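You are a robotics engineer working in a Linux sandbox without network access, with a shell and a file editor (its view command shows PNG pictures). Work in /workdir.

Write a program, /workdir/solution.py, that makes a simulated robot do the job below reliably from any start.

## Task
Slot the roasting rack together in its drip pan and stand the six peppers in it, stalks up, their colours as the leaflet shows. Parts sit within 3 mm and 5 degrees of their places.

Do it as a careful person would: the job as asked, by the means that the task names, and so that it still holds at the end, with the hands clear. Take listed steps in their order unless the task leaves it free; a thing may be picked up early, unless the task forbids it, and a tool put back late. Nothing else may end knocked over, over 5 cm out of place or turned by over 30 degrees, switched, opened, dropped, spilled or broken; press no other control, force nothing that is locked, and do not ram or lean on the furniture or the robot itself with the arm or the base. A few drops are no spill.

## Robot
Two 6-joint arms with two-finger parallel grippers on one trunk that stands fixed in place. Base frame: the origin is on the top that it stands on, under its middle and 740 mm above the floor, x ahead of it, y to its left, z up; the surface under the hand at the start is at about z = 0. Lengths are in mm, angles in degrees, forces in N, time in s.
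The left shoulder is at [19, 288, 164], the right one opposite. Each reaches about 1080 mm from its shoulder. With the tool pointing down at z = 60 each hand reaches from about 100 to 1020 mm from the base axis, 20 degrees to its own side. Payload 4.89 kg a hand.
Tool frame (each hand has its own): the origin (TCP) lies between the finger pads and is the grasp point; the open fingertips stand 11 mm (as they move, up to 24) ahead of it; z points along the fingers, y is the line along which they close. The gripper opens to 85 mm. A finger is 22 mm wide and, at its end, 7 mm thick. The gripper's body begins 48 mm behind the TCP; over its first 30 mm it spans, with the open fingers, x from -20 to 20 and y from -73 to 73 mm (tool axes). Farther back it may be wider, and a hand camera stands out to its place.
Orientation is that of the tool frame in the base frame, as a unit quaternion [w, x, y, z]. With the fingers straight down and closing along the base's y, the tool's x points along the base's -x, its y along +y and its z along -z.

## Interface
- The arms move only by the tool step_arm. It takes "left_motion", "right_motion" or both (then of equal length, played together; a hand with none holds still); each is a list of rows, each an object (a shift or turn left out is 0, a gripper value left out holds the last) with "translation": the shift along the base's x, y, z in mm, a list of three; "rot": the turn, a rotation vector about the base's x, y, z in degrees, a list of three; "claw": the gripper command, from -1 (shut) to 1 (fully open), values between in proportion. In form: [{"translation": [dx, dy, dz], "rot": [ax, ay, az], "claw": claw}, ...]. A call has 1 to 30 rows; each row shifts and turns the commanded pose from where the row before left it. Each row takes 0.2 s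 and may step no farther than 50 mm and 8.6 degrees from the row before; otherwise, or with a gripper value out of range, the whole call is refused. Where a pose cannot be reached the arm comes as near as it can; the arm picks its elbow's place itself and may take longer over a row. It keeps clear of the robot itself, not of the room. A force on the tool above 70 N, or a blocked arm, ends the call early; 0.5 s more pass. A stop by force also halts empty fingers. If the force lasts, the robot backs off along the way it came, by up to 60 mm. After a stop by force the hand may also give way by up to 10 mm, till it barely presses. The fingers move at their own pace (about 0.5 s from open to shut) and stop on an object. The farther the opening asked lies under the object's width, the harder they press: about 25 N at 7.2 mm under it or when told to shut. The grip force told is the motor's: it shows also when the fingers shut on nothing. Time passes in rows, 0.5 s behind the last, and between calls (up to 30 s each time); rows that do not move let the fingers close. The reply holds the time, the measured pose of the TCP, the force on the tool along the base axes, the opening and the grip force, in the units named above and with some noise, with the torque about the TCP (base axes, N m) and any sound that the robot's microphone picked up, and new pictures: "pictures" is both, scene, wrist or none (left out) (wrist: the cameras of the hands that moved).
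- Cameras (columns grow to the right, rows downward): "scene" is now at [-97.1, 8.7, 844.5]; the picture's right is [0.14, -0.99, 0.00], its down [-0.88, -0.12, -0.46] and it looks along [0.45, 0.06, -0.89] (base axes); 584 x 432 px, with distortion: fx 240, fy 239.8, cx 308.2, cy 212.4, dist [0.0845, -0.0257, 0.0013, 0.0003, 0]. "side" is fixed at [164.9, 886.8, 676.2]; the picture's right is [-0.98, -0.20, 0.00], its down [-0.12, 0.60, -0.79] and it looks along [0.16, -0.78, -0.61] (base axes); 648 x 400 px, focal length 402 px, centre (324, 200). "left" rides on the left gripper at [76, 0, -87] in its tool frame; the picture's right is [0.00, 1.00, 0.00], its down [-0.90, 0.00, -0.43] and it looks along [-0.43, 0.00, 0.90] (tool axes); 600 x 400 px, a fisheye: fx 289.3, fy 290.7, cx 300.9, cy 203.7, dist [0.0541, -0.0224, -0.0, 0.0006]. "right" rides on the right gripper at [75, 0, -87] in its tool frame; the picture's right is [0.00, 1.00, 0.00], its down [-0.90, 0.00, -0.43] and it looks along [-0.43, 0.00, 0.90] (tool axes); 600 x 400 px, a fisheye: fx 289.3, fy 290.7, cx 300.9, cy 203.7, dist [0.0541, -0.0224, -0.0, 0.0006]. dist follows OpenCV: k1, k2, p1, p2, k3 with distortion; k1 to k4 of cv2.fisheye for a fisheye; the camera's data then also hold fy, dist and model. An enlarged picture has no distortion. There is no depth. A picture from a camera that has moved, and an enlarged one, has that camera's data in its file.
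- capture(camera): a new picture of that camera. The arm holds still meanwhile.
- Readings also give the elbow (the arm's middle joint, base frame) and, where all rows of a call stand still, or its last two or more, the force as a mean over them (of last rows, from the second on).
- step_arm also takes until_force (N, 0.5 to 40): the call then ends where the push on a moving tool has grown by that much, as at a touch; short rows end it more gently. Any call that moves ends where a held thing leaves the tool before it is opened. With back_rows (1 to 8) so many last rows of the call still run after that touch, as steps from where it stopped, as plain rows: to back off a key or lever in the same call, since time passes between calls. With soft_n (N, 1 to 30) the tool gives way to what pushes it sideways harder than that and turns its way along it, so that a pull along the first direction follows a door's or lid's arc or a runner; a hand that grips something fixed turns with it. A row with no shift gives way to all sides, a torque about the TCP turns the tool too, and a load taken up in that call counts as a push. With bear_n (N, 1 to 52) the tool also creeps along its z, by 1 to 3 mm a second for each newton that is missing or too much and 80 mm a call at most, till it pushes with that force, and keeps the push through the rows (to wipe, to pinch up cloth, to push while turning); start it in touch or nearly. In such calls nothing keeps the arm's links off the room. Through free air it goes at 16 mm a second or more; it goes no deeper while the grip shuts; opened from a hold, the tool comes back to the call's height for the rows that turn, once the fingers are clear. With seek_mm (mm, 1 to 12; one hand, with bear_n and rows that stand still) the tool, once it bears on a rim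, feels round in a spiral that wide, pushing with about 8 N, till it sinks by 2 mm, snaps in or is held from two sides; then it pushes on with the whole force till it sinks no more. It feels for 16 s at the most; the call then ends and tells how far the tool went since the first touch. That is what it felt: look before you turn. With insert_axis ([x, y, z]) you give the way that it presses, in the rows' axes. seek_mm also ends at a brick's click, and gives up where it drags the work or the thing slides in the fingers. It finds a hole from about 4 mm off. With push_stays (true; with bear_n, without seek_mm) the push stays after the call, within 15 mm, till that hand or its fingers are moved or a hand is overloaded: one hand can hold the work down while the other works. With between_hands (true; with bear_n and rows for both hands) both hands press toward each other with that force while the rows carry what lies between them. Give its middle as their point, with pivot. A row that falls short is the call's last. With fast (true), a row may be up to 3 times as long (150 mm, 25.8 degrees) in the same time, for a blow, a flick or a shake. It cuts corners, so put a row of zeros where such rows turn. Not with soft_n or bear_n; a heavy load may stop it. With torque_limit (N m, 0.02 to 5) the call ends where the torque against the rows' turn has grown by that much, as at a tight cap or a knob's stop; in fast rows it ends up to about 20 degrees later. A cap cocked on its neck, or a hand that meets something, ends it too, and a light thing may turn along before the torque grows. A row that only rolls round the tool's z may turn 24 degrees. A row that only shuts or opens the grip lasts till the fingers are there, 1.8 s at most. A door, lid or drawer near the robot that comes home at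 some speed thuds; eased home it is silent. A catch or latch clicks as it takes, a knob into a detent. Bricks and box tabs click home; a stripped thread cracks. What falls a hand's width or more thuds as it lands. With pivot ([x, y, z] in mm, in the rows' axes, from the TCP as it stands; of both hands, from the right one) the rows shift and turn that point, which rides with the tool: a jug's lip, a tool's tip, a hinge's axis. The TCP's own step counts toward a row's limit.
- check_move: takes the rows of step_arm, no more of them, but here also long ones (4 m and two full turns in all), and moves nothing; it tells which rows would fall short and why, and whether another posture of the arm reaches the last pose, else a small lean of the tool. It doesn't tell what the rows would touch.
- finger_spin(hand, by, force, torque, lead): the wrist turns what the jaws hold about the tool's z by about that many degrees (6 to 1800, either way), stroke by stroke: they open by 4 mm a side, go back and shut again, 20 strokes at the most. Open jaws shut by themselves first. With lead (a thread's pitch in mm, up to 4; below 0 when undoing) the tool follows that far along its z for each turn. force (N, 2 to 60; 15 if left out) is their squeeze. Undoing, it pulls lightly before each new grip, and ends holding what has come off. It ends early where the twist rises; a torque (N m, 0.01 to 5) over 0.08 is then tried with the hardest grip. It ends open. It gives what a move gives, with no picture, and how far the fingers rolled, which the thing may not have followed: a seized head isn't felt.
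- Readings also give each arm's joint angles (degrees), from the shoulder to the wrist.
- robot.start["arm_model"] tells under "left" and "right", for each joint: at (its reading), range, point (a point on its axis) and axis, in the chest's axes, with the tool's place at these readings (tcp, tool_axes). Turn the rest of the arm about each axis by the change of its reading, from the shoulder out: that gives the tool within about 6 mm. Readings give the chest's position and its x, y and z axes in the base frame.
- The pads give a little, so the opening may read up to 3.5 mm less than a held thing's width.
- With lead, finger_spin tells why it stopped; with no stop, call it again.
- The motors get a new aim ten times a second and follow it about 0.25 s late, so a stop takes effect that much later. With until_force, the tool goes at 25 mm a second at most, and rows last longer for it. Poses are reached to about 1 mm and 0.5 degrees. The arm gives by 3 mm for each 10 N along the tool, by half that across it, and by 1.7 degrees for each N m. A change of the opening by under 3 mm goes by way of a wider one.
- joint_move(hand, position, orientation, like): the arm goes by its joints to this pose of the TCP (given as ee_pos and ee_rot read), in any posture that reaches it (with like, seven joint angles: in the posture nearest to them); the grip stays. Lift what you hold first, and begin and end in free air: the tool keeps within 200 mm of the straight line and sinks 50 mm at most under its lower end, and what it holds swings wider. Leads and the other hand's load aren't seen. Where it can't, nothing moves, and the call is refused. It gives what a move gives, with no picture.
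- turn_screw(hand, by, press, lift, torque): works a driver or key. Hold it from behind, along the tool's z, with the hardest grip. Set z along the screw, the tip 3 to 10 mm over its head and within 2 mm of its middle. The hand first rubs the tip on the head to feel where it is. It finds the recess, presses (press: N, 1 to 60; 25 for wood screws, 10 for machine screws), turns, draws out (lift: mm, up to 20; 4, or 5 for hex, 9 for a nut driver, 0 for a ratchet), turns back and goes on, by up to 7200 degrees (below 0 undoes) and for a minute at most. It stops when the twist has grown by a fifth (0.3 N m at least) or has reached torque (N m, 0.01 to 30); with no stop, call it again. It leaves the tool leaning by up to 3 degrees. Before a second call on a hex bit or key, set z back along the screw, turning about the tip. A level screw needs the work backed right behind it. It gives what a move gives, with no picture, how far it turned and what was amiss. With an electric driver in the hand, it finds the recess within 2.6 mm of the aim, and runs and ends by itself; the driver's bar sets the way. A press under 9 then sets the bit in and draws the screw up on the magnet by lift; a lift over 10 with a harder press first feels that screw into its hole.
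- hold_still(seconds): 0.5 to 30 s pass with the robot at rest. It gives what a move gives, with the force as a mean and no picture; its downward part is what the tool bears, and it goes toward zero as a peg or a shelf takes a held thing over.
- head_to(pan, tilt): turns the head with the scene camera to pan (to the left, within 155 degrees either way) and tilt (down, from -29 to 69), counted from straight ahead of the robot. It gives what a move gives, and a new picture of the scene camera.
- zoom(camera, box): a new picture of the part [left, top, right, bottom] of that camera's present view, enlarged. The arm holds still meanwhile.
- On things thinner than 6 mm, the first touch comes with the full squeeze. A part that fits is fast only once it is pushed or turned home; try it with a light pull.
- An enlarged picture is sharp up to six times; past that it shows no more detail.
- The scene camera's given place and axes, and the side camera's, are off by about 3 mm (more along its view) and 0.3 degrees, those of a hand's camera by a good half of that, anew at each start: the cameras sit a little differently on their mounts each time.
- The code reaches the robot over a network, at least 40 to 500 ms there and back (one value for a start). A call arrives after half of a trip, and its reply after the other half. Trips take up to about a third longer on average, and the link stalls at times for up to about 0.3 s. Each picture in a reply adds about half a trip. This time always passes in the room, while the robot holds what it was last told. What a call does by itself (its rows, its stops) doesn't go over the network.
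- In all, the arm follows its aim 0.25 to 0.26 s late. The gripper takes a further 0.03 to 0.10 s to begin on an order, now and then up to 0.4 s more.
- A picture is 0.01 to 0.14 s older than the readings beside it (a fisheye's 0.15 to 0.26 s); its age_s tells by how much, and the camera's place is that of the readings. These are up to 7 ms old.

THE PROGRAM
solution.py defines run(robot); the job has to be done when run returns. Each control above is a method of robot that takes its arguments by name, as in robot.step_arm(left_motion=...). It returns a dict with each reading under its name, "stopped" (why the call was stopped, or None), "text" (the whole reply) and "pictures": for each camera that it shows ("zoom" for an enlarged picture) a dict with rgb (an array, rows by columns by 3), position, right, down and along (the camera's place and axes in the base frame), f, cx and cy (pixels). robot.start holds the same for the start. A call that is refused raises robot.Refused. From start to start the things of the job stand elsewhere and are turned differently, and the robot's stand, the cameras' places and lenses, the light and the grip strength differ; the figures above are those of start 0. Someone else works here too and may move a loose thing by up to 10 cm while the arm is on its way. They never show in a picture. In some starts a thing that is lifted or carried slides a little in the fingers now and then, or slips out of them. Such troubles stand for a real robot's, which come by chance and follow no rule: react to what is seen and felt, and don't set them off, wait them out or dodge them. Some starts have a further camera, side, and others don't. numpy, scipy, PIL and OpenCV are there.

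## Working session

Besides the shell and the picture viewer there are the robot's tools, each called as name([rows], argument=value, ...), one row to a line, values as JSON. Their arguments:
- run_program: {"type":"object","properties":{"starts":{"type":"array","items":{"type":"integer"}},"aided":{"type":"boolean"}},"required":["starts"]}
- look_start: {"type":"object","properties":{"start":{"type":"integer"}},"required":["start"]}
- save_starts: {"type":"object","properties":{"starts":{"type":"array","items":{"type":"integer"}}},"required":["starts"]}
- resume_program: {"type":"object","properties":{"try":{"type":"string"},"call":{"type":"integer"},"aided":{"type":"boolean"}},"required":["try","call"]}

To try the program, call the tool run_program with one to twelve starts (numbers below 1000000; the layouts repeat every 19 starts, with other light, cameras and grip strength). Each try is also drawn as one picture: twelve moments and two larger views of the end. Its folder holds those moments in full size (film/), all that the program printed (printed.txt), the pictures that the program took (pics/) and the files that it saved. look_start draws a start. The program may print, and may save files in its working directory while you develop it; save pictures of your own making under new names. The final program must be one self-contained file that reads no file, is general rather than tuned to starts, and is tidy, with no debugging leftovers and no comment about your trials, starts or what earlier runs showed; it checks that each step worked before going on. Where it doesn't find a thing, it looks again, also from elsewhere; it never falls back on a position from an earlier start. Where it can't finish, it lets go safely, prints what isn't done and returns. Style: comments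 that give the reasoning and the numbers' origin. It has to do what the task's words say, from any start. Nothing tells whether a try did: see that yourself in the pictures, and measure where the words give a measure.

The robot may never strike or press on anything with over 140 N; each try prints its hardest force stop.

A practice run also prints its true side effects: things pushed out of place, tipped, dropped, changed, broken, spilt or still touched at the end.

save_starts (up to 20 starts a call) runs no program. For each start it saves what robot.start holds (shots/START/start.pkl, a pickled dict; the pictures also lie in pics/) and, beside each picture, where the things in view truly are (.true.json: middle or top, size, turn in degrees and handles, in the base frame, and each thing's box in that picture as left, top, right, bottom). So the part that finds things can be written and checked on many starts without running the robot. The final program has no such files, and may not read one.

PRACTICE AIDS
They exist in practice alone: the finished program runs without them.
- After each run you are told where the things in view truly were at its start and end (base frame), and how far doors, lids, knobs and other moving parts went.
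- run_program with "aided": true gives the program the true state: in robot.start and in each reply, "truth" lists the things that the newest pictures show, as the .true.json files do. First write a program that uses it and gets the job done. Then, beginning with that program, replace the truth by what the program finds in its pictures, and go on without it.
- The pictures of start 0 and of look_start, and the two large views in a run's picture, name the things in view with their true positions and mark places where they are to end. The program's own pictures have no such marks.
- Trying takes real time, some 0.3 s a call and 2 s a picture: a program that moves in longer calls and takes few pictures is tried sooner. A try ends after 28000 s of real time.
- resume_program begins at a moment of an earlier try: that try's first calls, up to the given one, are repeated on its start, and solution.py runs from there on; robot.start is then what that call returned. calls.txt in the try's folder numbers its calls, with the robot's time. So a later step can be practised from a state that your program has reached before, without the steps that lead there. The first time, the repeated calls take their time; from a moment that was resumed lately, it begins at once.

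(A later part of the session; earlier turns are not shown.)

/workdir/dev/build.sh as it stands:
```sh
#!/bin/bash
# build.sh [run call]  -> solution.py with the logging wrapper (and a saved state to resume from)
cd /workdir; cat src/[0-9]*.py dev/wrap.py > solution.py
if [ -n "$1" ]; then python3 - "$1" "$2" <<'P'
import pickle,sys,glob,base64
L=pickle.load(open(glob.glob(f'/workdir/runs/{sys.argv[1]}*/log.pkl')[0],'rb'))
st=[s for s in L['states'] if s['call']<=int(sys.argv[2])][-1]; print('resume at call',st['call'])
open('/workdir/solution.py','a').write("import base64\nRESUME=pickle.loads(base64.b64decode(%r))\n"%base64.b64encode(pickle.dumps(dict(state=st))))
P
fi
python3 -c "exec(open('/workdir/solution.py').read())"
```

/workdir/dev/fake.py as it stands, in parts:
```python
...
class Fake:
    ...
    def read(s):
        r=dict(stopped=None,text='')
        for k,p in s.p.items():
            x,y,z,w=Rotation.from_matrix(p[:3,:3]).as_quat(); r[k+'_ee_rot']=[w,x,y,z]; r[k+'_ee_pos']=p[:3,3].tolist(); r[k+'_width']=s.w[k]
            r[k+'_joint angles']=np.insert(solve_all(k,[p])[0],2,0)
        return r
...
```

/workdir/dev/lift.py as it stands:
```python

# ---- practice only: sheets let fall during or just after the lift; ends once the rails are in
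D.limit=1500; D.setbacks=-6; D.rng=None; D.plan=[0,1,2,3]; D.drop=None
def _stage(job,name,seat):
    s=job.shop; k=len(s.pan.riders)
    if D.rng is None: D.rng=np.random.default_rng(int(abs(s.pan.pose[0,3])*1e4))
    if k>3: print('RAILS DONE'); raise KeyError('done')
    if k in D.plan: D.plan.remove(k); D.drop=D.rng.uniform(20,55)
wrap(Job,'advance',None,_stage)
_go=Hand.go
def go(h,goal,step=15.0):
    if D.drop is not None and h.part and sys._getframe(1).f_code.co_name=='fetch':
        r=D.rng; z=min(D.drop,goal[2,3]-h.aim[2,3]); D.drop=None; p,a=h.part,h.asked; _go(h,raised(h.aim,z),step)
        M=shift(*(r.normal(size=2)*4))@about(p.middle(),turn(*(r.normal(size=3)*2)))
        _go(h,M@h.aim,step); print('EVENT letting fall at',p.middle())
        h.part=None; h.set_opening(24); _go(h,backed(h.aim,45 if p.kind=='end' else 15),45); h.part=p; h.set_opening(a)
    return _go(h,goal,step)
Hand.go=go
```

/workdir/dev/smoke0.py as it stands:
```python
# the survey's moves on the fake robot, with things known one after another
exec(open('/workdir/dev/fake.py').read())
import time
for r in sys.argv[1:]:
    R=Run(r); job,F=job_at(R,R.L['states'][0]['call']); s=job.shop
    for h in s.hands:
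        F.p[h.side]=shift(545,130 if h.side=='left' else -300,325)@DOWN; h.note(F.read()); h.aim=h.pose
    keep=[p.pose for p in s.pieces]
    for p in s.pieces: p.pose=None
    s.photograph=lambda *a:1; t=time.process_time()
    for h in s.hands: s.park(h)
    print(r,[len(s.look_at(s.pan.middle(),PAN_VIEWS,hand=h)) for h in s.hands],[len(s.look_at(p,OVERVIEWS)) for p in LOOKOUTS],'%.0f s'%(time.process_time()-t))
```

```bash
cd /workdir; cat src/70_shop.py
```

```text
# --------------------------------------------------------------------------------------------
# The workshop: what is known of where things are, and the looking that keeps it true
# --------------------------------------------------------------------------------------------

TABLE = box(np.eye(4), (-50, 650), (-550, 800), (-10, 10))
LOOKOUTS = np.array([(300, 440, 0), (320, -150, 0), (280, 150, 0), (150, -350, 0), (450, 650, 0)], float)
# Views: the bearings from the thing to the camera that suit (or any), the elevation, the distance.
OVERVIEWS = [((), 88, 400), ((0,), 55, 330)]
CLOSE_VIEWS = [((), 85, 260), ((0, 180), 50, 260), ((90, 270), 50, 260)]
# From all round, near and far, so that a camera's shift can be told from its turn.
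PAN_VIEWS = [((0,), 60, 250), ((120,), 60, 250), ((240,), 60, 250), ((), 85, 180), ((), 38, 330)]

# Spreads along and about a thing's own axes: at rest as it should lie, fallen, and in its seat.
RESTING = {"end": ((4, 3, 0.3), (1, 0.3, 2)), "rail": ((4, 3, 0.3), (1, 0.2, 2)),
           "plate": ((4, 4, 1.2), (1, 1, 2)), "pepper": ((0.6, 3, 3), (5, 1, 0))}
FLAT_ON_TABLE = (4, 4, 0), (0, 0, 2)
FALLEN = {"end": ((5, 5, 5), (15, 5, 5)), "rail": ((5, 5, 5), (20, 3, 3)),
          "plate": ((5, 5, 5), (6, 6, 4)), "pepper": ((5, 5, 5), (8, 8, 0))}
SEATED = {"end": ((1.5, 1.5, 3), (3, 2, 1)), "rail": ((1.5, 1.5, 3), (4, 2, 1)),
          "plate": ((1.5, 1.5, 3), (3, 2, 1)), "pepper": ((0.4, 0.4, 3), (8, 8, 0))}
# Along and about the tool's axes: between flat pads a sheet can only slide and pivot.
PINCHED = (6, 0.25, 6), (0.3, 5, 0.3)
ROUND_IN_HAND = (6, 1, 6), (3, 6, 3)
# Where fits of a held part start: as it was gripped, then pivoted or slid by more than a fit takes up.
SLIPS = ([np.eye(4)] + [shift(x=x) @ turn(y=y) for x in (0, 20, -20) for y in (14, -14, 28, -28)]
         + [shift(x=25), shift(x=-25), shift(z=16), shift(z=30)])
# The sheets that stand in a board's holders, and how.
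HOLDERS = {"rack board": ("rail", [shift(0, y, BOARD_TOP) for y in (-100, -52)]),
           "pepper board": ("end", [shift(x, 0, BOARD_TOP) @ turn(z=90) for x in (-115, -68)])}


def resting(part, level):
    """How a thing should lie on a level surface."""
    if part.kind == "pepper":  # its axis rises by 7 degrees to the stalk
        return shift(z=level + 14) @ turn(y=83) @ shift(z=-MIDDLES["pepper"])
    return shift(z=level)


def toppled(part, level, propped):
    """How else a sheet may lie: flat; or propped up at a side or an end, on a holder or on the rack."""
    if part.kind not in ("end", "rail"):
        return []
    poses = [turn(x=90)]
    if propped:
        slopes = np.degrees(np.arcsin(np.array([25, 55]) / np.ptp(SOLIDS[part.kind][0][0])))
        poses += [turn(x=50)] + [turn(y=slope) @ turn(x=roll) for slope in slopes for roll in (0, 90)]
    return [raised(pose, level + 5 - part.lowest(pose)) for pose in poses]


def fit_loosely(part, guess, pictures, boxes, spreads):
    guess = part.alike(guess)[0]
    fit = Fit(part, guess, freedom(guess, *spreads.get(part.kind, FLAT_ON_TABLE)), pictures, boxes)
    return refit_along(part, fit, pictures, boxes) if fit.support > UNLIKELY else fit


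def round_about(place, reach):
    return box(shift(*place[:2]), (-reach, reach), (-reach, reach), (-10, 10))


class Workshop:
    def __init__(self, robot):
        self.robot = robot
        self.hands = left, right = Hand(robot, "left"), Hand(robot, "right")
        left.other, right.other = right, left
        self.lenses = {camera: Picture(data, NO_LOAD, None) for camera, data in robot.start["pictures"].items()}
        self.leaflet, self.pan = Part("leaflet"), Part("pan")
        self.boards = [Part(kind) for kind in HOLDERS]
        self.pieces = ([Part(kind) for kind in ("plate", "end", "end", "rail", "rail")]
                       + [Part("pepper", colour) for colour in COLOURS * 2])
        self.colours = None  # for the holes, as the leaflet shows them
        self.homes = []  # the kind and the first place of each piece
        self.setbacks = 0  # in the present step
        self.random = np.random.default_rng(0)

    def jitter(self, count=None):
        """Random extra costs that grow as setbacks repeat, so that the same way is not tried again."""
        return self.random.uniform(0, 10 * np.clip(self.setbacks - 1, 0, 4), count)

    def boxes(self, *but):
        return [solid for part in [self.leaflet, self.pan] + self.boards + self.pieces
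                if part.pose is not None and part not in but for solid in part.boxes()]

    def obstacles(self, *but):
        """The boxes, and all the room that a thing might take up whose place is not known."""
        boxes = self.boxes(*but)
        if self.leaflet.pose is None:
            boxes.append(box(np.eye(4), (400, 900), (-600, 800), (0, 295)))
        if any(part.pose is None for part in [self.pan] + self.pieces):
            boxes.append(UNCHARTED)
        return boxes

    def lying(self):
        """The pieces that are known to be neither in a hand nor in the rack."""
        held = [hand.part for hand in self.hands]
        return [part for part in self.pieces if part.pose is not None and part.seat is None and part not in held]

    def has_strayed(self, part):
        return all(np.linalg.norm(part.middle() - part.middle(home)) > 15
                   for kind, home in self.homes if kind == part.kind)

    # ---- Pictures

    def photograph(self, hand=None, target=None):
        """A picture by a hand's camera or else the head's; with a target, enlarged round that."""
        camera = hand.side if hand else "scene"
        if target is None:
            data = self.robot.capture(camera=camera)["pictures"][camera]
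        else:
            lens, half = self.lenses[camera], 140 if hand else 50
            if hand:
                target = apply(lens.pose @ inverse(hand.pose @ CAMERA_IN_TOOL), target)
            u, v = np.clip(lens.project(target), half, np.array(lens.rgb.shape[1::-1]) - half).astype(int).tolist()
            data = self.robot.zoom(camera=camera, box=[u - half, v - half, u + half, v + half])["pictures"]["zoom"]
        arms = np.vstack([arm_balls(arm.side, arm.joints, arm.pose, arm.opening) for arm in self.hands])
        return Picture(data, arms, hand.mount if hand else None)

    @staticmethod
    def is_parked(hand):
        return np.abs(hand.joints - hand.parked).max() < 3

    def park(self, hand):
        if not self.is_parked(hand):
            hand.travel(skeleton(hand.side, hand.parked)[0][0], self.obstacles(hand.part), FULL_OPENING)

    def choose_parking(self):
        """Lets each arm wait turned so far inward that its housing keeps 20 mm off a part over the rack."""
        over_rack = box(self.pan.pose, (-110, 110), (-68, 68), (RACK_TOP, 200))
        postures = PARKED + np.outer(range(0, 70, 6), np.eye(6)[0])
        for hand in self.hands:
            room = housing_clearance(skeleton(hand.side, postures)[1], [over_rack])
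            hand.parked = postures[np.minimum(room, 20).argmax()]

    def take_view(self, hand, points, view, boxes, to_come=(), faces=()):
        """Brings an empty hand's camera to where it sees the points; returns whether it could.

        boxes may hide them; to_come are poses that the other hand must still be able to take;
        faces are the normals of planes that should not be seen edge-on."""
        bearings, elevation, distance = view
        poses, costs = [], []
        for bearing, higher, farther, roll in itertools.product(
                range(0, 360, 20), (0, -12, 12, 24), (0, 70, 160), (90, 270, 0, 180)):
            if elevation + higher <= 90:  # the target lies 12 degrees off the axis, away from the fingers
                poses.append(turn(z=bearing) @ turn(y=90 - elevation - higher) @ shift(z=distance + farther)
                             @ DOWN @ turn(z=roll) @ turn(x=-12))
                off = min((abs((bearing - wanted + 180) % 360 - 180) for wanted in bearings), default=0)
                costs.append(off + 1.5 * abs(higher) + farther / 4 + 15 * (roll % 180 == 0))
        cameras = shift(*points.mean(0)) @ np.array(poses)
        tools = cameras @ inverse(CAMERA_IN_TOOL)
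        joints, obstacles, other = solve_all(hand.side, tools), self.obstacles(), hand.other
        obstacles += [solid for pose in to_come[:1] for solid in other.part.boxes(pose @ inverse(other.grip))]
        costs = costs + np.abs(joints - hand.joints).sum(1) / 15 + self.jitter(len(costs))
        for normal in faces:
            costs += 200 * np.maximum(0.45 - np.abs(unit(cameras[:, :3, 3] - points.mean(0)) @ normal), 0)
        good = np.argsort(costs)[:np.isfinite(costs).sum()]
        for posture in [other.joints] + [solve_all(other.side, [pose]) for pose in to_come]:
            if len(good) and np.isfinite(posture).all():
                good = good[hand.clearance(joints[good], obstacles, 20.0, FULL_OPENING, other=posture) > 8]
        arm = arm_balls(other.side, other.joints, other.pose, other.opening)

        def cost(k):
            eye = cameras[k, :3, 3]
            return costs[k] + 100 * np.mean(behind_balls(eye, points, arm) | hidden(eye, points, boxes))

        for k in sorted(good[:80], key=cost)[:3]:
            with contextlib.suppress(NoWay):
                hand.travel(tools[k], obstacles, FULL_OPENING)
                hand.rest()
                return True
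        return False

    def look_at(self, target, views, enlarged=False, hand=None):
        """Pictures of a place from these views, by the empty hand on its side unless one is named."""
        free = [hand] if hand else [hand for hand in self.hands[::1 if target[1] > 60 else -1] if not hand.part]
        for hand in free:
            if not hand.other.part:
                self.park(hand.other)
            pictures = [self.photograph(hand, target if enlarged else None)
                        for view in views if self.take_view(hand, target[None], view, self.leaflet_boxes())]
            if pictures:
                return pictures
        return []

    def leaflet_boxes(self):
        return [] if self.leaflet.pose is None else self.leaflet.boxes()

    # ---- Finding things

    def is_possible(self, part, pose, pictures):
        """Whether a piece there would take up no other's room, and show its own colour."""
        if part not in self.pieces:
            return True
        balls = carried(pose, part.balls)[:, :3]
        taken = box_distance(balls, self.boxes(part, self.pan, *self.boards)) < 0
        is_known = any(other is not part and other.kind == part.kind and other.pose is not None
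                       and other.within(pose, 8.0, 12.0) for other in self.pieces)
        return (taken.mean() < 0.25 and balls[:, 2].min() > -4 and not is_known
                and (not part.colour or has_its_colour(part, pose, pictures, self.boxes(part))))

    def candidates(self, part, rests, pictures, area, spreads):
        """Fits of the thing at the places in the area where the pictures show something like it."""
        twins = [other for other in self.pieces if other.name == part.name and other.pose is not None]
        ignored = self.leaflet_boxes() + [solid for twin in twins for solid in twin.boxes()]
        guesses = [guess for rest in rests for guess in search(part, rest, pictures, ignored, area, 4)]
        # A sheet on its side, or a half-built rack, differs but little from itself turned round.
        guesses += [about(part.middle(guess), turn(z=180)) @ guess for guess in guesses if part.riders]
        guesses += [guess @ about(part.middle(np.eye(4)), turn(y=180))
                    for guess in guesses if lean(guess) > 45 and not part.colour]
        return [fit_loosely(part, guess, pictures, self.boxes(part), spreads) for guess in guesses]

    def find(self, parts, pictures, level):
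        """Gives their places to those of the things that the pictures show lying as they should."""
        sorts = {part.name: part for part in parts}.values()
        fits = [(fit, sort.name) for sort in sorts
                for fit in self.candidates(sort, [resting(sort, level)], pictures, TABLE, RESTING)]
        for fit, name in sorted(fits, key=lambda found: -found[0].support):
            part = next((part for part in parts if part.name == name and part.pose is None), None)
            if part and fit.good and self.is_possible(part, fit.pose, pictures):
                part.move_to(fit.pose)

    def find_boards(self, pictures):
        """A board is hard to tell from the table, so it is sought under the sheets that stand on it."""
        for board in self.boards:
            kind, holders = HOLDERS[board.kind]
            guesses = [same @ inverse(holder) for sheet in self.lying() if sheet.kind == kind and lean(sheet.pose) < 8
                       for same in sheet.alike(sheet.pose) for holder in holders]
            guesses = [shift(*guess[:2, 3]) @ turn(z=heading(guess)) for guess in guesses]
            fits = [fit_loosely(board, guess, pictures, self.boxes(board), RESTING)
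                    for guess in guesses + [board.pose] * (board.pose is not None)]
            best = max((fit for fit in fits if fit.seen > 80), key=lambda fit: fit.support, default=None)
            if best and (best.good or board.pose is None):
                board.pose = best.pose

    def review(self, pictures):
        """Follows the lying pieces that the pictures show, and gives up the places of those gone."""
        for part in self.lying():
            fit = fit_loosely(part, part.pose, pictures, self.boxes(part), RESTING)
            if fit.seen > 100 and fit.support > SURE and not part.within(fit.pose, 2.5, 2.5):
                part.pose = fit.pose
            elif fit.seen > 100 and fit.support < UNLIKELY:
                part.lose()

    def suspects(self, part, place, pictures, propped):
        """Where the pictures of a place may show a missing thing, the likeliest first."""
        likely = [] if part.last_seen is None else [part.last_seen]
        homes = [home for kind, home in self.homes if kind == part.kind]
        likely += homes
        if propped and part.kind in ("end", "rail"):  # keeled over on its holder; at 37 degrees it meets the next
            likely += [raised(home, 14.0) @ turn(x=roll) for home in homes for roll in (37, -37, 100, -100)]
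        levels = [PAN_FLOOR] if part in self.pieces else [0.0]
        if part in self.pieces and self.pan.pose is not None:  # it may have fallen into or on to the rack
            likely += [self.pan.pose @ seat for seat in SEATS[part.kind] if not self.is_filled(seat)]
            levels += [RACK_TOP] * bool(self.pan.riders) + [RACK_TOP + FIN_TOP] * bool(part.colour)
        rests = [rest for level in levels
                 for rest in [resting(part, level)] + toppled(part, level, propped and level < RACK_TOP)]
        fits = [fit_loosely(part, guess, pictures, self.boxes(part), FALLEN) for guess in likely]
        fits += self.candidates(part, rests, pictures, round_about(place, 220), FALLEN)
        return [fit.pose for fit in sorted(fits, key=lambda fit: -fit.evidence)
                if fit.support > UNLIKELY and fit.seen > 40 and self.is_possible(part, fit.pose, pictures)]

    def sightings(self, part):
        """Fits of a missing thing in close views: round its last place first, then all over the table."""
        stations = [(place, OVERVIEWS) for place in LOOKOUTS]
        if part.last_seen is not None:
            stations.insert(0, (part.middle(part.last_seen) * [1, 1, 0], CLOSE_VIEWS))
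        for place, views in stations:
            if not (pictures := self.look_at(place, views)):
                continue
            self.review(pictures)
            poses = self.suspects(part, place, pictures, views is CLOSE_VIEWS)
            for _ in range(3):
                if not poses:
                    break
                spot = part.middle(poses[0])
                close = self.look_at(spot, CLOSE_VIEWS, True) or pictures
                is_near = [np.linalg.norm(part.middle(pose) - spot) < 60 for pose in poses]
                fits = [fit_loosely(part, pose, close, self.boxes(part), FALLEN)
                        for pose in list(itertools.compress(poses, is_near))[:8]]
                poses = [pose for pose, done in zip(poses, is_near) if not done]
                # A few of a sheet's straight edges also fit the rack's or the pan's, so most must show.
                fewest = 90 * len(close) * (part.kind in STEEL)
                fits = [fit for fit in fits if fit.seen > fewest and self.is_possible(part, fit.pose, close)]
                if fits:
                    yield max(fits, key=lambda fit: fit.support), pictures

    def locate(self, part):
        """Seeks a thing till it is seen for sure, or else takes the best sighting; returns whether it has one."""
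        found = []
        for fit, pictures in self.sightings(part):
            found += [(fit, pictures)] * int(fit.good)
            if fit.good and fit.support > (SURE if part.kind in STEEL else LIKELY):
                break
        if found:
            fit, pictures = max(found, key=lambda sighting: sighting[0].support)
            part.move_to(fit.pose)
            self.find_boards(pictures)
        return bool(found)

    def find_missing(self):
        """Finds whatever is not known to be anywhere. The job goes on without a piece that is gone."""
        for thing in (self.leaflet, self.pan):
            if thing.pose is None and not self.locate(thing):
                raise Setback(f"the {thing.name} is nowhere to be seen")
        while part := next((part for part in self.pieces if part.pose is None), None):
            if not self.locate(part):
                print(f"One {part.name} is nowhere to be seen.")
                self.pieces.remove(part)

    def survey(self):
        """Finds everything, and on the way measures how the hand cameras sit on their mounts."""
        for hand in self.hands:
            self.park(hand)
        pictures = [self.photograph(hand) for hand in (None, *self.hands)]
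        for thing in (self.leaflet, self.pan):
            self.find([thing], pictures, 0.0)
            if thing.pose is None and not self.locate(thing):
                raise Setback(f"the {thing.name} is nowhere to be seen")
        self.colours = self.colours or self.read_leaflet()
        if not self.colours:
            raise Setback("the leaflet's colours cannot be made out")
        views = [self.look_at(self.pan.middle(), PAN_VIEWS, hand=hand) for hand in self.hands]
        mounts, fewest = calibrate(self.pan, views, self.leaflet_boxes())
        if fewest < 4:
            self.pan.lose()
            raise Setback("the views of the pan do not agree")
        for hand, mount in zip(self.hands, mounts):
            hand.mount = mount
        pictures = [picture for place in LOOKOUTS[1::-1] for picture in self.look_at(place, OVERVIEWS)]
        self.find(self.pieces, pictures, BOARD_TOP)
        self.find_boards(pictures)
        self.find_missing()
        self.homes = [(part.kind, part.pose) for part in self.lying()]

    def read_leaflet(self):
        """The colours for the holes: through the head's camera, or else from nearer by."""
        panel = apply(self.leaflet.pose @ SHEET_OF_LEAFLET, [130, 60, 0])
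        colours = read_colours(self.photograph(None, panel), self.leaflet)
        for view in (((180,), 55, 300), ((140, 220), 45, 250), ((180,), 70, 220)):
            if not colours:
                pictures = self.look_at(panel, [view], True)
                colours = pictures and read_colours(pictures[0], self.leaflet)
        return colours

    # ---- Measuring

    def observe(self, hand, tool, to_come=()):
        """Brings the other hand's camera to look at the held part, as it will be at this tool pose.

        It looks square to the part's slipping, if it can get there. Returns whether it has a view."""
        part, pose = hand.part, tool @ inverse(hand.grip)
        bearing = heading((tool if part.colour else pose) @ turn(z=90))
        points = carried(pose, part.balls)[::1 if part.colour else 3, :3]
        faces = [tool[:3, 1]] + [pose[:3, 1]] * (not part.colour)
        view = (bearing, bearing + 180), 42, 280
        return self.take_view(hand.other, points, view, self.boxes(part), [tool, *to_come], faces)

    def both_views(self, hand, target):
        hand.rest()
        return [self.photograph(hand), self.photograph(hand.other, target)]

    def measure(self, hand, pictures):
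        """Finds out how the part now lies in the fingers."""
        part, fits = hand.part, []
        spreads = ROUND_IN_HAND if part.colour else PINCHED
        for slip in SLIPS:
            guess = hand.pose @ slip @ inverse(hand.grip)
            free = freedom(hand.pose, *spreads, part.middle(guess) - hand.pose[:3, 3])
            fits.append(Fit(part, guess, free, pictures, self.boxes(part)))
            if fits[-1].good and fits[-1].support > SURE:
                break
        # Of two fits that are about as good, the smaller slip is the likelier.
        best = max(fits, key=lambda fit: (fit.good, fit.support - apart(part.pose, fit.pose)[1] / 500))
        best = refit_along(part, best, pictures, self.boxes(part))
        if not best.good:
            raise Setback(f"the pictures do not show how the {part.name} lies in the hand")
        part.pose, hand.grip = best.pose, inverse(best.pose) @ hand.pose

    def follow_pan(self, pictures):
        """Checks that the pan is where it was, follows it if nudged, and sets the pictures right by it."""
        pan, boxes = self.pan, self.boxes(self.pan, *self.pan.riders)
        fit = fit_loosely(pan, pan.pose, pictures, boxes, RESTING)
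        # Dark and half hidden, it shows weakly; but chance would not keep it just where it was.
        if not (fit.good or fit.support > UNLIKELY and pan.within(fit.pose, 2.0, 1.0)):
            pan.lose()
            raise Setback("the pan is not where it was")
        if not pan.within(fit.pose, 1.2, 0.6):  # less than that is the pictures' own error
            pan.move_to(fit.pose)
        Fit(pan, pan.pose, freedom(pan.pose, (0.1, 0.1, 0), (0, 0, 0.05)), pictures, boxes).align(pictures)
        return pictures

    def look_at_rack(self):
        return self.follow_pan(self.look_at(self.pan.middle() + 50 * UP, CLOSE_VIEWS, True))

    def is_filled(self, seat):
        return any(rider.seat is seat for rider in self.pan.riders)

    def sits(self, part, seat, pictures):
        """Whether the part is seen in its seat, with room for the errors of measuring.

        These are about 0.6 mm and 1 degree; and a pepper's lean shows a quarter less than it is."""
        wanted = self.pan.pose @ seat
        fit = Fit(part, wanted, freedom(wanted, *SEATED[part.kind]), pictures, self.boxes(part))
        return fit.good and part.within(wanted, 2.3, 2.9, fit.pose)
```

```bash
cd /workdir; cat src/80_job.py; cat dev/wrap.py
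```

```text
# --------------------------------------------------------------------------------------------
# The job
# --------------------------------------------------------------------------------------------

# Aims beside the seat, in the part's own axes. The plate's slots have only 1 mm of play to each side.
DITHER = ((0, 0), (0, 0), (1.5, 0), (-1.5, 0), (0, 1.5), (0, -1.5))


class Job:
    def __init__(self, robot):
        self.shop = Workshop(robot)
        self.troubles = 0  # since the last grasp
        self.inspected = False

    def holder(self):
        return next((hand for hand in self.shop.hands if hand.part), None)

    # ---- Getting hold of a part

    def take(self, hand, part, pose, grasp):
        """Grips the part, lying or held out by the other hand, after a last look from close by."""
        shop = self.shop
        hand.travel(backed(pose @ grasp.pose, APPROACH), shop.obstacles(), grasp.opening)
        if hand.other.part:
            shop.measure(hand.other, shop.both_views(hand, part.middle()))
        else:
            hand.rest()
            pictures = [shop.photograph(hand), shop.photograph(hand, part.middle())]
            fit = fit_loosely(part, pose, pictures, shop.boxes(part), RESTING)
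            if fit.good:
                part.pose = fit.pose
            elif part.last_seen is None or not part.within(part.last_seen, 4.0, 4.0):
                part.lose()  # unless a search has only just confirmed this place
                raise Setback(f"the {part.name} is not where it was")
        tool = part.nearest(part.pose, pose) @ grasp.pose
        way = [hand.pose, backed(tool, APPROACH), tool]
        if hand.reaches(way, shop.boxes(part), grasp.opening, other=hand.other.joints) < -2:
            raise Setback(f"the {part.name} has shifted too far for this grasp")
        if hand.creep(backed, tool, np.array([APPROACH, 24, 8, 0]) + 6 * grasp.by_touch):
            self.miss(hand, part, "touched something short of")
        if grasp.by_touch:
            # As they close, the fingertips come forward; but the lower one of a rolled hand also rises.
            rise = (grasp.opening - grasp.width) / 2 * abs(tool[2, 1])
            forward = fingertip(grasp.width) - fingertip(grasp.opening) - rise
            hand.feel(backed(hand.aim, -10.0 - forward), 4.0, 1.0)
            hand.go(backed(hand.aim, 0.8 + forward))
        # Steel takes the full 25 N. Asking for 5.5 mm under a pepper's width gives it 19.
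        hand.set_opening(max(grasp.width - 5.5, 0.0) if part.colour else 0.0)
        if not hand.feels_part() or hand.opening > grasp.width + 4:
            hand.set_opening(grasp.opening)
            self.miss(hand, part, "did not close on")
        hand.part, hand.grip, self.troubles = part, grasp.pose, 0
        part.pose = hand.pose @ inverse(hand.grip)

    @staticmethod
    def miss(hand, part, how):
        if not hand.other.part:
            part.lose()
        raise Setback(f"the {hand.side} hand {how} the {part.name}")

    def fetch(self, name, seat):
        """Picks up the easiest part of this name; but first a stray, which the rack may later shut in."""
        shop = self.shop
        parts = [part for part in shop.lying() if part.name == name]
        strays = [part for part in parts if shop.has_strayed(part)]
        for part in strays:
            if part.within(shop.pan.pose @ seat, 10.0, 20.0) and self.accept(part, seat, shop.look_at_rack()):
                return
        groups = strays, [part for part in parts if part not in strays]
        for group, plan in itertools.product(groups, (Planner.direct, Planner.indirect, Planner.anyhow)):
            picks = [(pick, part) for part in group if (pick := plan(Planner(shop, part, seat), part.pose))]
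            if picks:
                (_, hand, pose, grasp, way_out), part = min(picks, key=lambda option: option[0].cost)
                shop.park(hand.other)
                self.take(hand, part, pose, grasp)
                for step in way_out:
                    hand.go(moved(hand.aim, step), 10.0)
                return
        shove = next(filter(None, (Planner(shop, part).shove() for part in strays)), None)
        try:
            if shove:
                self.slide(*shove)
        finally:
            for part in strays or parts:
                part.lose()
        raise Setback(f"no {name} lay so that it could be gripped")

    def slide(self, hand, start, step):
        """Feels for the surface with shut fingers, and pushes gently along just over it."""
        self.shop.park(hand.other)
        hand.travel(backed(start, APPROACH), self.shop.obstacles(), 0.0)
        if not hand.creep(backed, start, (APPROACH, 24, 6)):
            hand.feel(backed(hand.aim, -10.0), 4.0, 1.0)
            hand.go(backed(hand.aim, 1.2))
            hand.feel(moved(hand.aim, step), 5.0, 3.0)
            hand.go(moved(hand.aim, UP - 4 * unit(step)))

    def hand_over(self, giver, planner, pose, grasp):
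        shop, part = self.shop, giver.part
        shop.park(giver.other)
        giver.travel(pose @ giver.grip, shop.obstacles(part))
        shop.observe(giver, giver.aim)  # with no view of its own, the taker's last look has to do
        shop.measure(giver, shop.both_views(giver, part.middle()))
        if not (side_by_side(giver.grip, grasp.pose) and planner.can_meet(giver, giver.grip, grasp, part.pose, 0.0)):
            raise Setback(f"the {part.name} has slid too far for this hand-over")
        self.take(giver.other, part, part.pose, grasp)
        giver.let_go()

    def lay_down(self, hand, pose):
        shop, part = self.shop, hand.part
        shop.park(hand.other)
        place, obstacles = pose @ hand.grip, shop.obstacles(part)
        hand.travel(hand.hover(raised(place, LIFT), obstacles), obstacles)
        shop.observe(hand, hand.aim, [place])
        with contextlib.suppress(Setback):  # unmeasured, it still goes down by touch
            shop.measure(hand, shop.both_views(hand, part.middle()))
        exact = part.nearest(pose) @ hand.grip
        if hand.reaches([raised(exact, LIFT), exact], shop.boxes(part), hand.loose, other=hand.other.joints) > -2:
            place = exact
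        if not hand.creep(raised, place, (LIFT, 35, 28, 22)):
            hand.feel(raised(hand.aim, -24.0), 4.0, 1.5)
        hand.let_go()
        part.pose = pose

    # ---- Seating it

    def deliver(self, hand, seat):
        """Seats the part if this grip allows it, or else brings about a better grip."""
        planner, grip, trusted = Planner(self.shop, hand.part, seat), hand.grip, self.troubles < 4
        if trusted and (placing := planner.placing(hand, grip, hand.loose)):
            self.insert(hand, seat, placing[1])
        elif trusted and (meeting := planner.hand_over(hand, grip, False) or planner.hand_over(hand, grip, True)):
            self.hand_over(hand, planner, *meeting)
        elif (place := planner.better_place(hand, grip, hand.loose)) is not None:
            self.lay_down(hand, place)
        else:
            self.put_down(hand)

    def put_down(self, hand):
        """Lays the part where such a part lay before or, failing that, anywhere on the boards."""
        part, planner = hand.part, Planner(self.shop, hand.part)
        for pose in itertools.chain(planner.free_places(hand, hand.grip, hand.loose), planner.any_places(hand)):
            with contextlib.suppress(NoWay):
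                self.lay_down(hand, pose)
                part.lose()  # it may have fallen over
                return
        raise Setback(f"there is no place to put the {part.name} down")

    def insert(self, hand, seat, wanted):
        """Holds the part over its seat, measures it against the pan, and feels it down."""
        shop, part = self.shop, hand.part
        place, low = wanted @ hand.grip, ENTRY[part.kind] + HOVER
        shop.park(hand.other)
        hand.travel(hand.hover(raised(place, low), shop.obstacles(part)), shop.obstacles(part))
        if not shop.observe(hand, raised(place, low), [place, backed(place, APPROACH)]):
            raise Setback(f"the {hand.other.side} hand finds no view of the {part.name}")
        if self.height(part, seat) > low + 15:
            hand.go(raised(self.take_aim(hand, seat), low), 7.0)
        for aside in DITHER:
            if self.lower(hand, seat, self.take_aim(hand, seat, aside)):
                break
            self.lift_clear(hand, wanted)
        else:
            raise Setback(f"the {part.name} does not go in")
        hand.let_go()
        if not (self.accept(part, seat, shop.follow_pan(shop.both_views(hand, part.middle())))
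                or self.accept(part, seat, shop.look_at_rack())):
            part.lose()
            raise Setback(f"the {part.name} is not seen to sit in its place")

    def take_aim(self, hand, seat, aside=(0, 0)):
        """Measures the part against the pan; returns the tool's pose with the part in its seat."""
        shop, part = self.shop, hand.part
        between = (part.middle() + part.middle(shop.pan.pose @ seat)) / 2
        shop.measure(hand, shop.follow_pan(shop.both_views(hand, between)))
        wanted = part.nearest(shop.pan.pose @ seat)
        self.lift_clear(hand, wanted)
        place = wanted @ shift(*aside) @ hand.grip
        if hand.reaches(way_in(part, place), shop.boxes(part), hand.loose, other=hand.other.joints) < -1:
            raise Setback(f"the {part.name} has slid too far to be seated from here")
        return place

    @staticmethod
    def lift_clear(hand, wanted):
        """Raises the part till no corner of it hangs down into the rack."""
        lacking = ENTRY[hand.part.kind] + 8 + hand.part.lowest(wanted) - hand.part.lowest()
        if lacking > 2:
            hand.go(raised(hand.aim, lacking), 4.0)

    def height(self, part, seat):
        return (part.middle() - part.middle(self.shop.pan.pose @ seat))[2]

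    def lower(self, hand, seat, place):
        """Feels the part down into its seat; returns whether it is then far enough in to be let go.

        A sheet let go early jams, so it is taken right home: gently, then harder past a lead-in."""
        shop, part = self.shop, hand.part
        heights = ENTRY[part.kind] + np.array([20, 15, 10, 6, 3])
        if part.colour:
            hand.creep(raised, place, [*heights[::2], *DROP["pepper"] + np.array([22, 12, 6, 3, 0])])
            return self.height(part, seat) < 2 * DROP["pepper"]
        if hand.creep(raised, place, heights):
            return False
        for force in (4.0, 4.0, 7.0):
            hand.feel(raised(hand.aim, -2.5 - self.height(part, seat)), force, 1.2)
            shop.measure(hand, shop.follow_pan(shop.both_views(hand, part.middle())))
            if part.within(shop.pan.pose @ seat, 2.0, 2.5):
                return True
            height = self.height(part, seat)
            if height > ENTRY[part.kind] - 2 and not part.within(raised(shop.pan.pose @ seat, height), 1.0, 3.0):
                break  # it stands on the rim
        return False

    def accept(self, part, seat, pictures):
        """Counts the part as seated if the pictures show it so."""
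        pan = self.shop.pan
        if self.shop.sits(part, seat, pictures):
            part.seat, part.pose = seat, pan.pose @ seat
            pan.riders.append(part)
        return part.seat is seat

    # ---- The whole

    def recover(self):
        """After a setback: owns up to what has been dropped, and takes the hands out of the work."""
        for hand in self.shop.hands:
            if hand.part and not hand.feels_part():
                part, hand.part = hand.part, None
                if hand.other.part is not part:
                    part.lose()
        for hand in sorted(self.shop.hands, key=lambda hand: -hand.pose[2, 3]):
            with contextlib.suppress(Setback):  # one that is blocked must not keep the other there
                if not hand.part and hand.feels_part():  # it was stopped while it closed
                    hand.set_opening(hand.loose)
                hand.rise(self.shop.boxes(hand.part))

    def persist(self, action, is_done, tries):
        """Repeats an action till its aim is met, recovering from setbacks; returns whether it is."""
        in_a_row = self.shop.setbacks = 0
        for _ in range(tries):
            if (is_done() and not in_a_row) or in_a_row > 7:
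                break
            try:
                if in_a_row:
                    self.recover()
                if not is_done():
                    action()
                in_a_row = 0
            except Setback as trouble:
                print(f"Setback: {trouble}.")
                in_a_row, self.troubles = in_a_row + 1, self.troubles + 1
                self.shop.setbacks += 1
        return is_done()

    def advance(self, name, seat):
        """The next step toward filling the seat."""
        self.shop.find_missing()
        self.shop.choose_parking()
        if hand := self.holder():
            self.deliver(hand, seat)
        else:
            self.fetch(name, seat)

    def inspect(self):
        """Looks the rack over. A pepper that has been disturbed since is due to be set again.

        The plate hides the sheets that it rests on, and speaks for them."""
        shop = self.shop
        shop.find_missing()
        pictures = shop.look_at_rack()
        for part in [rider for rider in shop.pan.riders if rider.kind in ("plate", "pepper")]:
            if shop.sits(part, part.seat, pictures):
                continue
            if part.colour:
                shop.pan.riders.remove(part)
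                part.seat = None
                part.lose()
            else:
                print("A last look does not confirm that the plate still sits in its place.")
        self.inspected = True

    def steps(self, holes=range(len(HOLES))):
        """The leaflet's steps, each as the name of a part and its seat. It leaves the peppers' order free."""
        colours = self.shop.colours or ["unknown"] * len(HOLES)
        return ([(kind, seat) for kind in STEEL for seat in SEATS[kind]]
                + [(f"{colours[hole]} pepper", SEATS["pepper"][hole]) for hole in holes])

    def fill(self, name, seat):
        """Does one step, if it is not done and such a part is to be had; returns whether it is done."""
        shop = self.shop
        if not shop.is_filled(seat) and any(part.name == name and part.seat is None for part in shop.pieces):
            self.persist(functools.partial(self.advance, name, seat), functools.partial(shop.is_filled, seat), 20)
            self.persist(lambda: self.put_down(self.holder()), lambda: not self.holder(), 3)
        return shop.is_filled(seat)

    def build(self):
        """Goes through the steps; steel that is missing ends it, as all that follows rests on it."""
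        if all(self.fill(*step) for step in self.steps(holes=())) and self.shop.pan.pose is not None:
            for step in self.steps(filling_order(self.shop)):
                self.fill(*step)


def run(robot):
    job = Job(robot)
    shop = job.shop
    if job.persist(shop.survey, lambda: bool(shop.homes), 4):
        for _ in range(3):
            job.build()
            job.inspected = False
            job.persist(job.inspect, lambda: job.inspected, 3)
            if all(part.seat is not None for part in shop.pieces):
                break
    for hand in shop.hands:
        job.persist(functools.partial(shop.park, hand), lambda hand=hand: shop.is_parked(hand), 3)
    left = [name for name, seat in job.steps() if not shop.is_filled(seat)]
    print("Not in place: " + ", ".join(left) + "." if left else "The rack is built and the peppers stand in it.")


# ======== development wrapper: logs only ========
import pickle,time,traceback,os,sys
np.set_printoptions(precision=1,suppress=True,linewidth=200,floatmode='fixed')
class D:
    out=None; t=0; calls=0; truth=[]; pics=[]; fits=[]; states=[]; cpu0=0; known={}; moves=[]; limit=1100; hands=True; setbacks=0
def print(*a): D.setbacks+=str(a[0]).startswith('Setback')+3*('nowhere' in str(a[0])); D.out.write('%5.0f #%d '%(D.t,D.calls)+' '.join(map(str,a))+'\n'); D.out.flush()
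NAMES={'pan':'drip pan','end':'rack end','rail':'rack rail','plate':'holed plate','leaflet':'roasting rack leaflet'}
CEN=dict(end=(0,0,41),rail=(0,0,16),plate=(0,0,14),pepper=(0,0,47.5),pan=(0,0,12.5),leaflet=(0,96,133))
def terr(part,pose,truth=None):
    c=apply(pose,CEN.get(part.kind,(0,0,11.5))); T=[t for t in (truth or D.truth) if t['name']==NAMES.get(part.kind,part.name)]
    if not T: return 'at %s'%c
    t=min(T,key=lambda t:np.linalg.norm(t['centre']-c)); e=c-t['centre']
    y=(heading(pose)-t['yaw']+90)%180-90 if not part.colour else (np.degrees(np.arctan2(pose[1,2],pose[0,2]))-t['yaw']+180)%360-180 if t['tilt']>30 else 0
    return '%serr%s yaw%.1f lean%.1f/%d'%('!!' if np.linalg.norm(e)>2.5 else '',e,y,lean(pose),t['tilt'])
class Proxy:
    def __init__(s,r): s.r=r; s.start=r.start; s.Refused=r.Refused
    def __getattr__(s,n):
        def f(**k):
            if D.calls>D.limit or D.setbacks>14: D.limit=1e9; D.setbacks=-1e9; raise KeyError('abort')
            t0=D.t; D.calls+=1; r=getattr(s.r,n)(**k); D.t=r.get('time_s',D.t); D.last=r
            if n=='step_arm':
                D.text=r['text']
                side='left' if 'left_motion' in k else 'right'
                D.moves.append((D.calls,D.t,side,len(k[side+'_motion']),k.get('until_force'),r[side+'_ee_pos'],r[side+'_width'],r[side+'_wrist_force'],r['stopped'],r['left_joint angles'],r['right_joint angles']))
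                if r['stopped'] and 'until_force' not in k: print('   STOP',r['stopped'][:160],r[side+'_ee_pos'],r[side+'_wrist_force'])
                if not r['stopped'] and D.hands and len(k[side+'_motion'])>3 and r['time_s']-t0<0.2*len(k[side+'_motion']): print('   EARLY',r['text'][:300].replace('\n',' | '))
                snd=[l for l in r['text'].split('\n') if 'sound' in l.lower() or 'thud' in l.lower()]
                if snd: print('   SOUND',snd[0][:120])
            elif n=='check_move':
                if 'every row' not in r['text']: print('   CHECK',r['text'][:200])
            elif r.get('truth'): D.truth=r['truth']
            return r
        return f
def wrap(cls,name,after=None,before=None):
    f=getattr(cls,name)
    def g(*a,**k):
        b=before(*a,**k) if before else None
        r=f(*a,**k)
        if after: after(r,b,*a,**k)
        return r
    setattr(cls,name,g)
def _photo(r,b,s,hand=None,target=None):
    r.id=len(D.pics); r.truth=D.last.get('truth') or []
    D.pics.append(dict(call=D.calls,t=D.t,cam='zoom' if target is not None else hand.side if hand else 'scene',side=hand.side if hand else 'scene',balls=r.robot_balls.astype('f4'),mount=hand.mount if hand else None,truth=r.truth))
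wrap(Workshop,'photograph',_photo)
def _fit(r,b,s,part,guess,free,pictures,boxes):
    s.no=len(D.fits); s.truth=[t for p in pictures for t in p.truth]; D.fit=s
    D.fits.append(dict(call=D.calls,kind=part.kind,colour=part.colour,riders=[(q.kind,q.colour,q.seat) for q in part.riders],guess=guess,free=free,pics=[(p.id,p.pose,p.slack) for p in pictures],boxes=boxes,pose=s.pose,support=s.support,seen=s.seen,by=sys._getframe(2).f_code.co_name+'<'+sys._getframe(3).f_code.co_name))
    by=D.fits[-1]['by']
    if by.split('<')[0] in('sits',) or by.endswith('<take') or (by.endswith('<follow_pan') and (s.support<.52 or not part.within(s.pose,1,.5))) or (by.endswith('<sightings') and s.support>.45):
        who=by.replace('fit_loosely<','').split('<')[0]
        print('     fit%d %s %s s%.2f n%d moved%s %s'%(s.no,who,part.name,s.support,s.seen,part.middle(s.pose)-part.middle(guess),terr(part,s.pose,s.truth)))
wrap(Fit,'__init__',_fit)
_measure=Workshop.measure
def measure(s,h,pictures):
    n=len(D.fits); old=h.part.pose
    try: _measure(s,h,pictures)
    finally:
        k=max(range(n,len(D.fits)),key=lambda k:D.fits[k]['support']); f=D.fits[k]; p=h.part
        print('     fit%d(%d) measure %s s%.2f n%d moved%s %.1fdeg %s'%(k,len(D.fits)-n,p.name,f['support'],f['seen'],p.middle(f['pose'])-p.middle(old),apart(old,p.nearest(f['pose'],old))[1],terr(p,f['pose'],[t for q in pictures for t in q.truth])))
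Workshop.measure=measure
wrap(Hand,'creep',lambda r,b,h,way,goal,ds:print('     creep',r,*difference(way(goal,ds[-1]),h.pose)))
def _found(r,b,s,parts,pictures,level):
    for p in parts:
        f=[f for f in D.fits[b:] if f['pose'] is p.pose]
        print('  found',p.name,'s%.2f n%d'%(f[0]['support'],f[0]['seen']) if f else '',terr(p,p.pose,[t for q in pictures for t in q.truth]) if p.pose is not None else 'NONE !!')
wrap(Workshop,'find',_found,lambda *a:len(D.fits))
wrap(Workshop,'find_boards',lambda r,b,s,pics:[print('  board',p.name,terr(p,p.pose,[t for q in pics for t in q.truth]) if p.pose is not None else None) for p in s.boards])
wrap(Workshop,'read_leaflet',lambda r,b,s:print('  colours',r))
wrap(Workshop,'locate',lambda r,b,s,p:print('  located',p.name,r,terr(p,p.pose) if r else ''),lambda s,p:print('  locate',p.name))
wrap(Workshop,'take_view',lambda r,b,s,h,p,v,*a:r or print('  NO VIEW',h.side,p.mean(0),v))
_cal=calibrate
def calibrate(pan,views,boxes):
    r=_cal(pan,views,boxes); print('  calibrated',r[1],[len(v) for v in views],terr(pan,pan.pose)); return r
wrap(Job,'take',lambda r,b,s,h,p,pose,g:print('   gripped w=%.1f'%h.opening),lambda s,h,p,pose,g:print(' take',p.name,h.side,'cost %.0f'%g.cost,'at',p.middle(),'tip',apply(g.pose,[0,0,22]),'dir',g.pose[:3,2]*10,'touch'*int(g.by_touch),'cpu %.0f'%time.process_time()))
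for n in('insert','hand_over','lay_down','put_down'): wrap(Job,n,None,lambda s,h,*a,n=n:print(' '+n,h.side,h.part.name))
wrap(Job,'slide',None,lambda s,h,a,b:print(' slide',h.side,a[:3,3],a[:3,2]*10,b))
wrap(Job,'lower',lambda r,b,s,h,seat,place:print('   lower',r,'height %.1f w=%.1f'%(s.height(h.part,seat),h.opening)))
wrap(Hand,'feel',lambda r,b,h,goal,force,step:r and print('     touch f%.0f short %.1f'%(force,apart(h.pose,goal)[0]),D.last[h.side+'_wrist_force']))
wrap(Job,'accept',lambda r,b,s,p,seat,pics:print(' ==> accept',p.name,r))
def snapshot(job):
    s=job.shop; A=[s.leaflet,s.pan]+s.boards+s.pieces
    seat=lambda p:None if p.seat is None else [q is p.seat for q in SEATS[p.kind]].index(True)
    D.states.append(dict(call=D.calls,t=D.t,parts=[(p.kind,p.colour,p.pose,p.last_seen,seat(p)) for p in A],colours=s.colours,homes=s.homes,hands=[(h.mount,A.index(h.part) if h.part else None,h.grip,h.aim) for h in s.hands]))
wrap(Job,'advance',None,lambda s,*a:snapshot(s))
wrap(Job,'inspect',None,lambda s,*a:(snapshot(s),print(' inspect')))
RESUME=None
wrap(Hand,'is_off',lambda r,b,h,goal:r and print('   OFF',apart(h.pose,goal),D.text[:400].replace('\n',' | ')))
def restore(job,st):
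    s=job.shop; s.pieces=[Part(k,c) for k,c,*_ in st['parts'][4:]]; A=[s.leaflet,s.pan]+s.boards+s.pieces
    for p,(k,c,pose,last,seat) in zip(A,st['parts']):
        p.pose,p.last_seen=pose,last
        if seat is not None: p.seat=SEATS[k][seat]; s.pan.riders.append(p)
    s.colours,s.homes=st['colours'],st['homes']
    for h,(m,i,g,aim) in zip(s.hands,st['hands']): h.mount,h.part,h.grip,h.aim,h.asked=m,None if i is None else A[i],g,aim,h.opening-4*(i is not None)
if_resume=lambda r,b,job,robot:RESUME and restore(job,RESUME['state'])
wrap(Job,'__init__',if_resume)
_run=run
def run(robot):
    D.out=open('log.txt','w'); P=Proxy(robot)
    if RESUME:
        D.calls=RESUME['state']['call']; P.start=dict(P.hold_still(seconds=0.5)); P.start['pictures']={c:P.capture(camera=c)['pictures'][c] for c in('scene','left','right')}
    try:
        _run(P)
        T=P.capture(camera='scene').get('truth') or []
        pan=[t for t in T if t['name']=='drip pan']
        if pan:
            F=inverse(shift(*pan[0]['centre'][:2])@turn(z=pan[0]['yaw']))
            print('FINAL',*['%s%s/%d'%(t['name'].replace('rack ','')[:4],apply(F,t['centre']).round().astype(int),t['tilt']) for t in T if t['name'].endswith(('pepper','end','rail','plate'))])
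    except Exception: print('CRASH',traceback.format_exc())
    finally:
        print('cpu %.0f'%time.process_time()); pickle.dump(dict(pics=D.pics,fits=D.fits,states=D.states,moves=D.moves),open('log.pkl','wb'))
```

```bash
cd /workdir; dev/build.sh; time python3 dev/smoke0.py 032_start393 2>&1 | tail -20; time python3 dev/sim.py 0 2 032_start393 2>&1 | tail -20
```

```text
032_start393 [5, 5] [2, 2, 2, 2, 2] 5 s
start393 |e Tr0 Ir r23.1 |e Tr0 Ir r28.5 |r Tr8 Ir r31.9 |r Tl61 Hl@[380 400 140] Tr8 Ir r10.7 |p Tl0 Il r10.6 order[1, 0, 4, 3, 2, 5][7s] | Tl0 Il r5.8a56 | Tl0 Il r9.2 | Tl10 Il r3.9a136 | Tr4 Ir r8.8 | Tr10 Ir r7.6 | Tl0 Il r10.2 park -12 gap 16 rail in l/l housing cpu 46
real	0m6.134s
user	0m5.945s
sys	0m0.271s

real	0m47.184s
user	0m46.581s
sys	0m0.297s
```

```bash
cd /workdir; dev/build.sh; cat dev/lift.py >> solution.py; python3 -c "exec(open('/workdir/solution.py').read())"; awk 'length>120 {print FILENAME": "FNR": "length}' src/*.py
```

```text
(no output)
```

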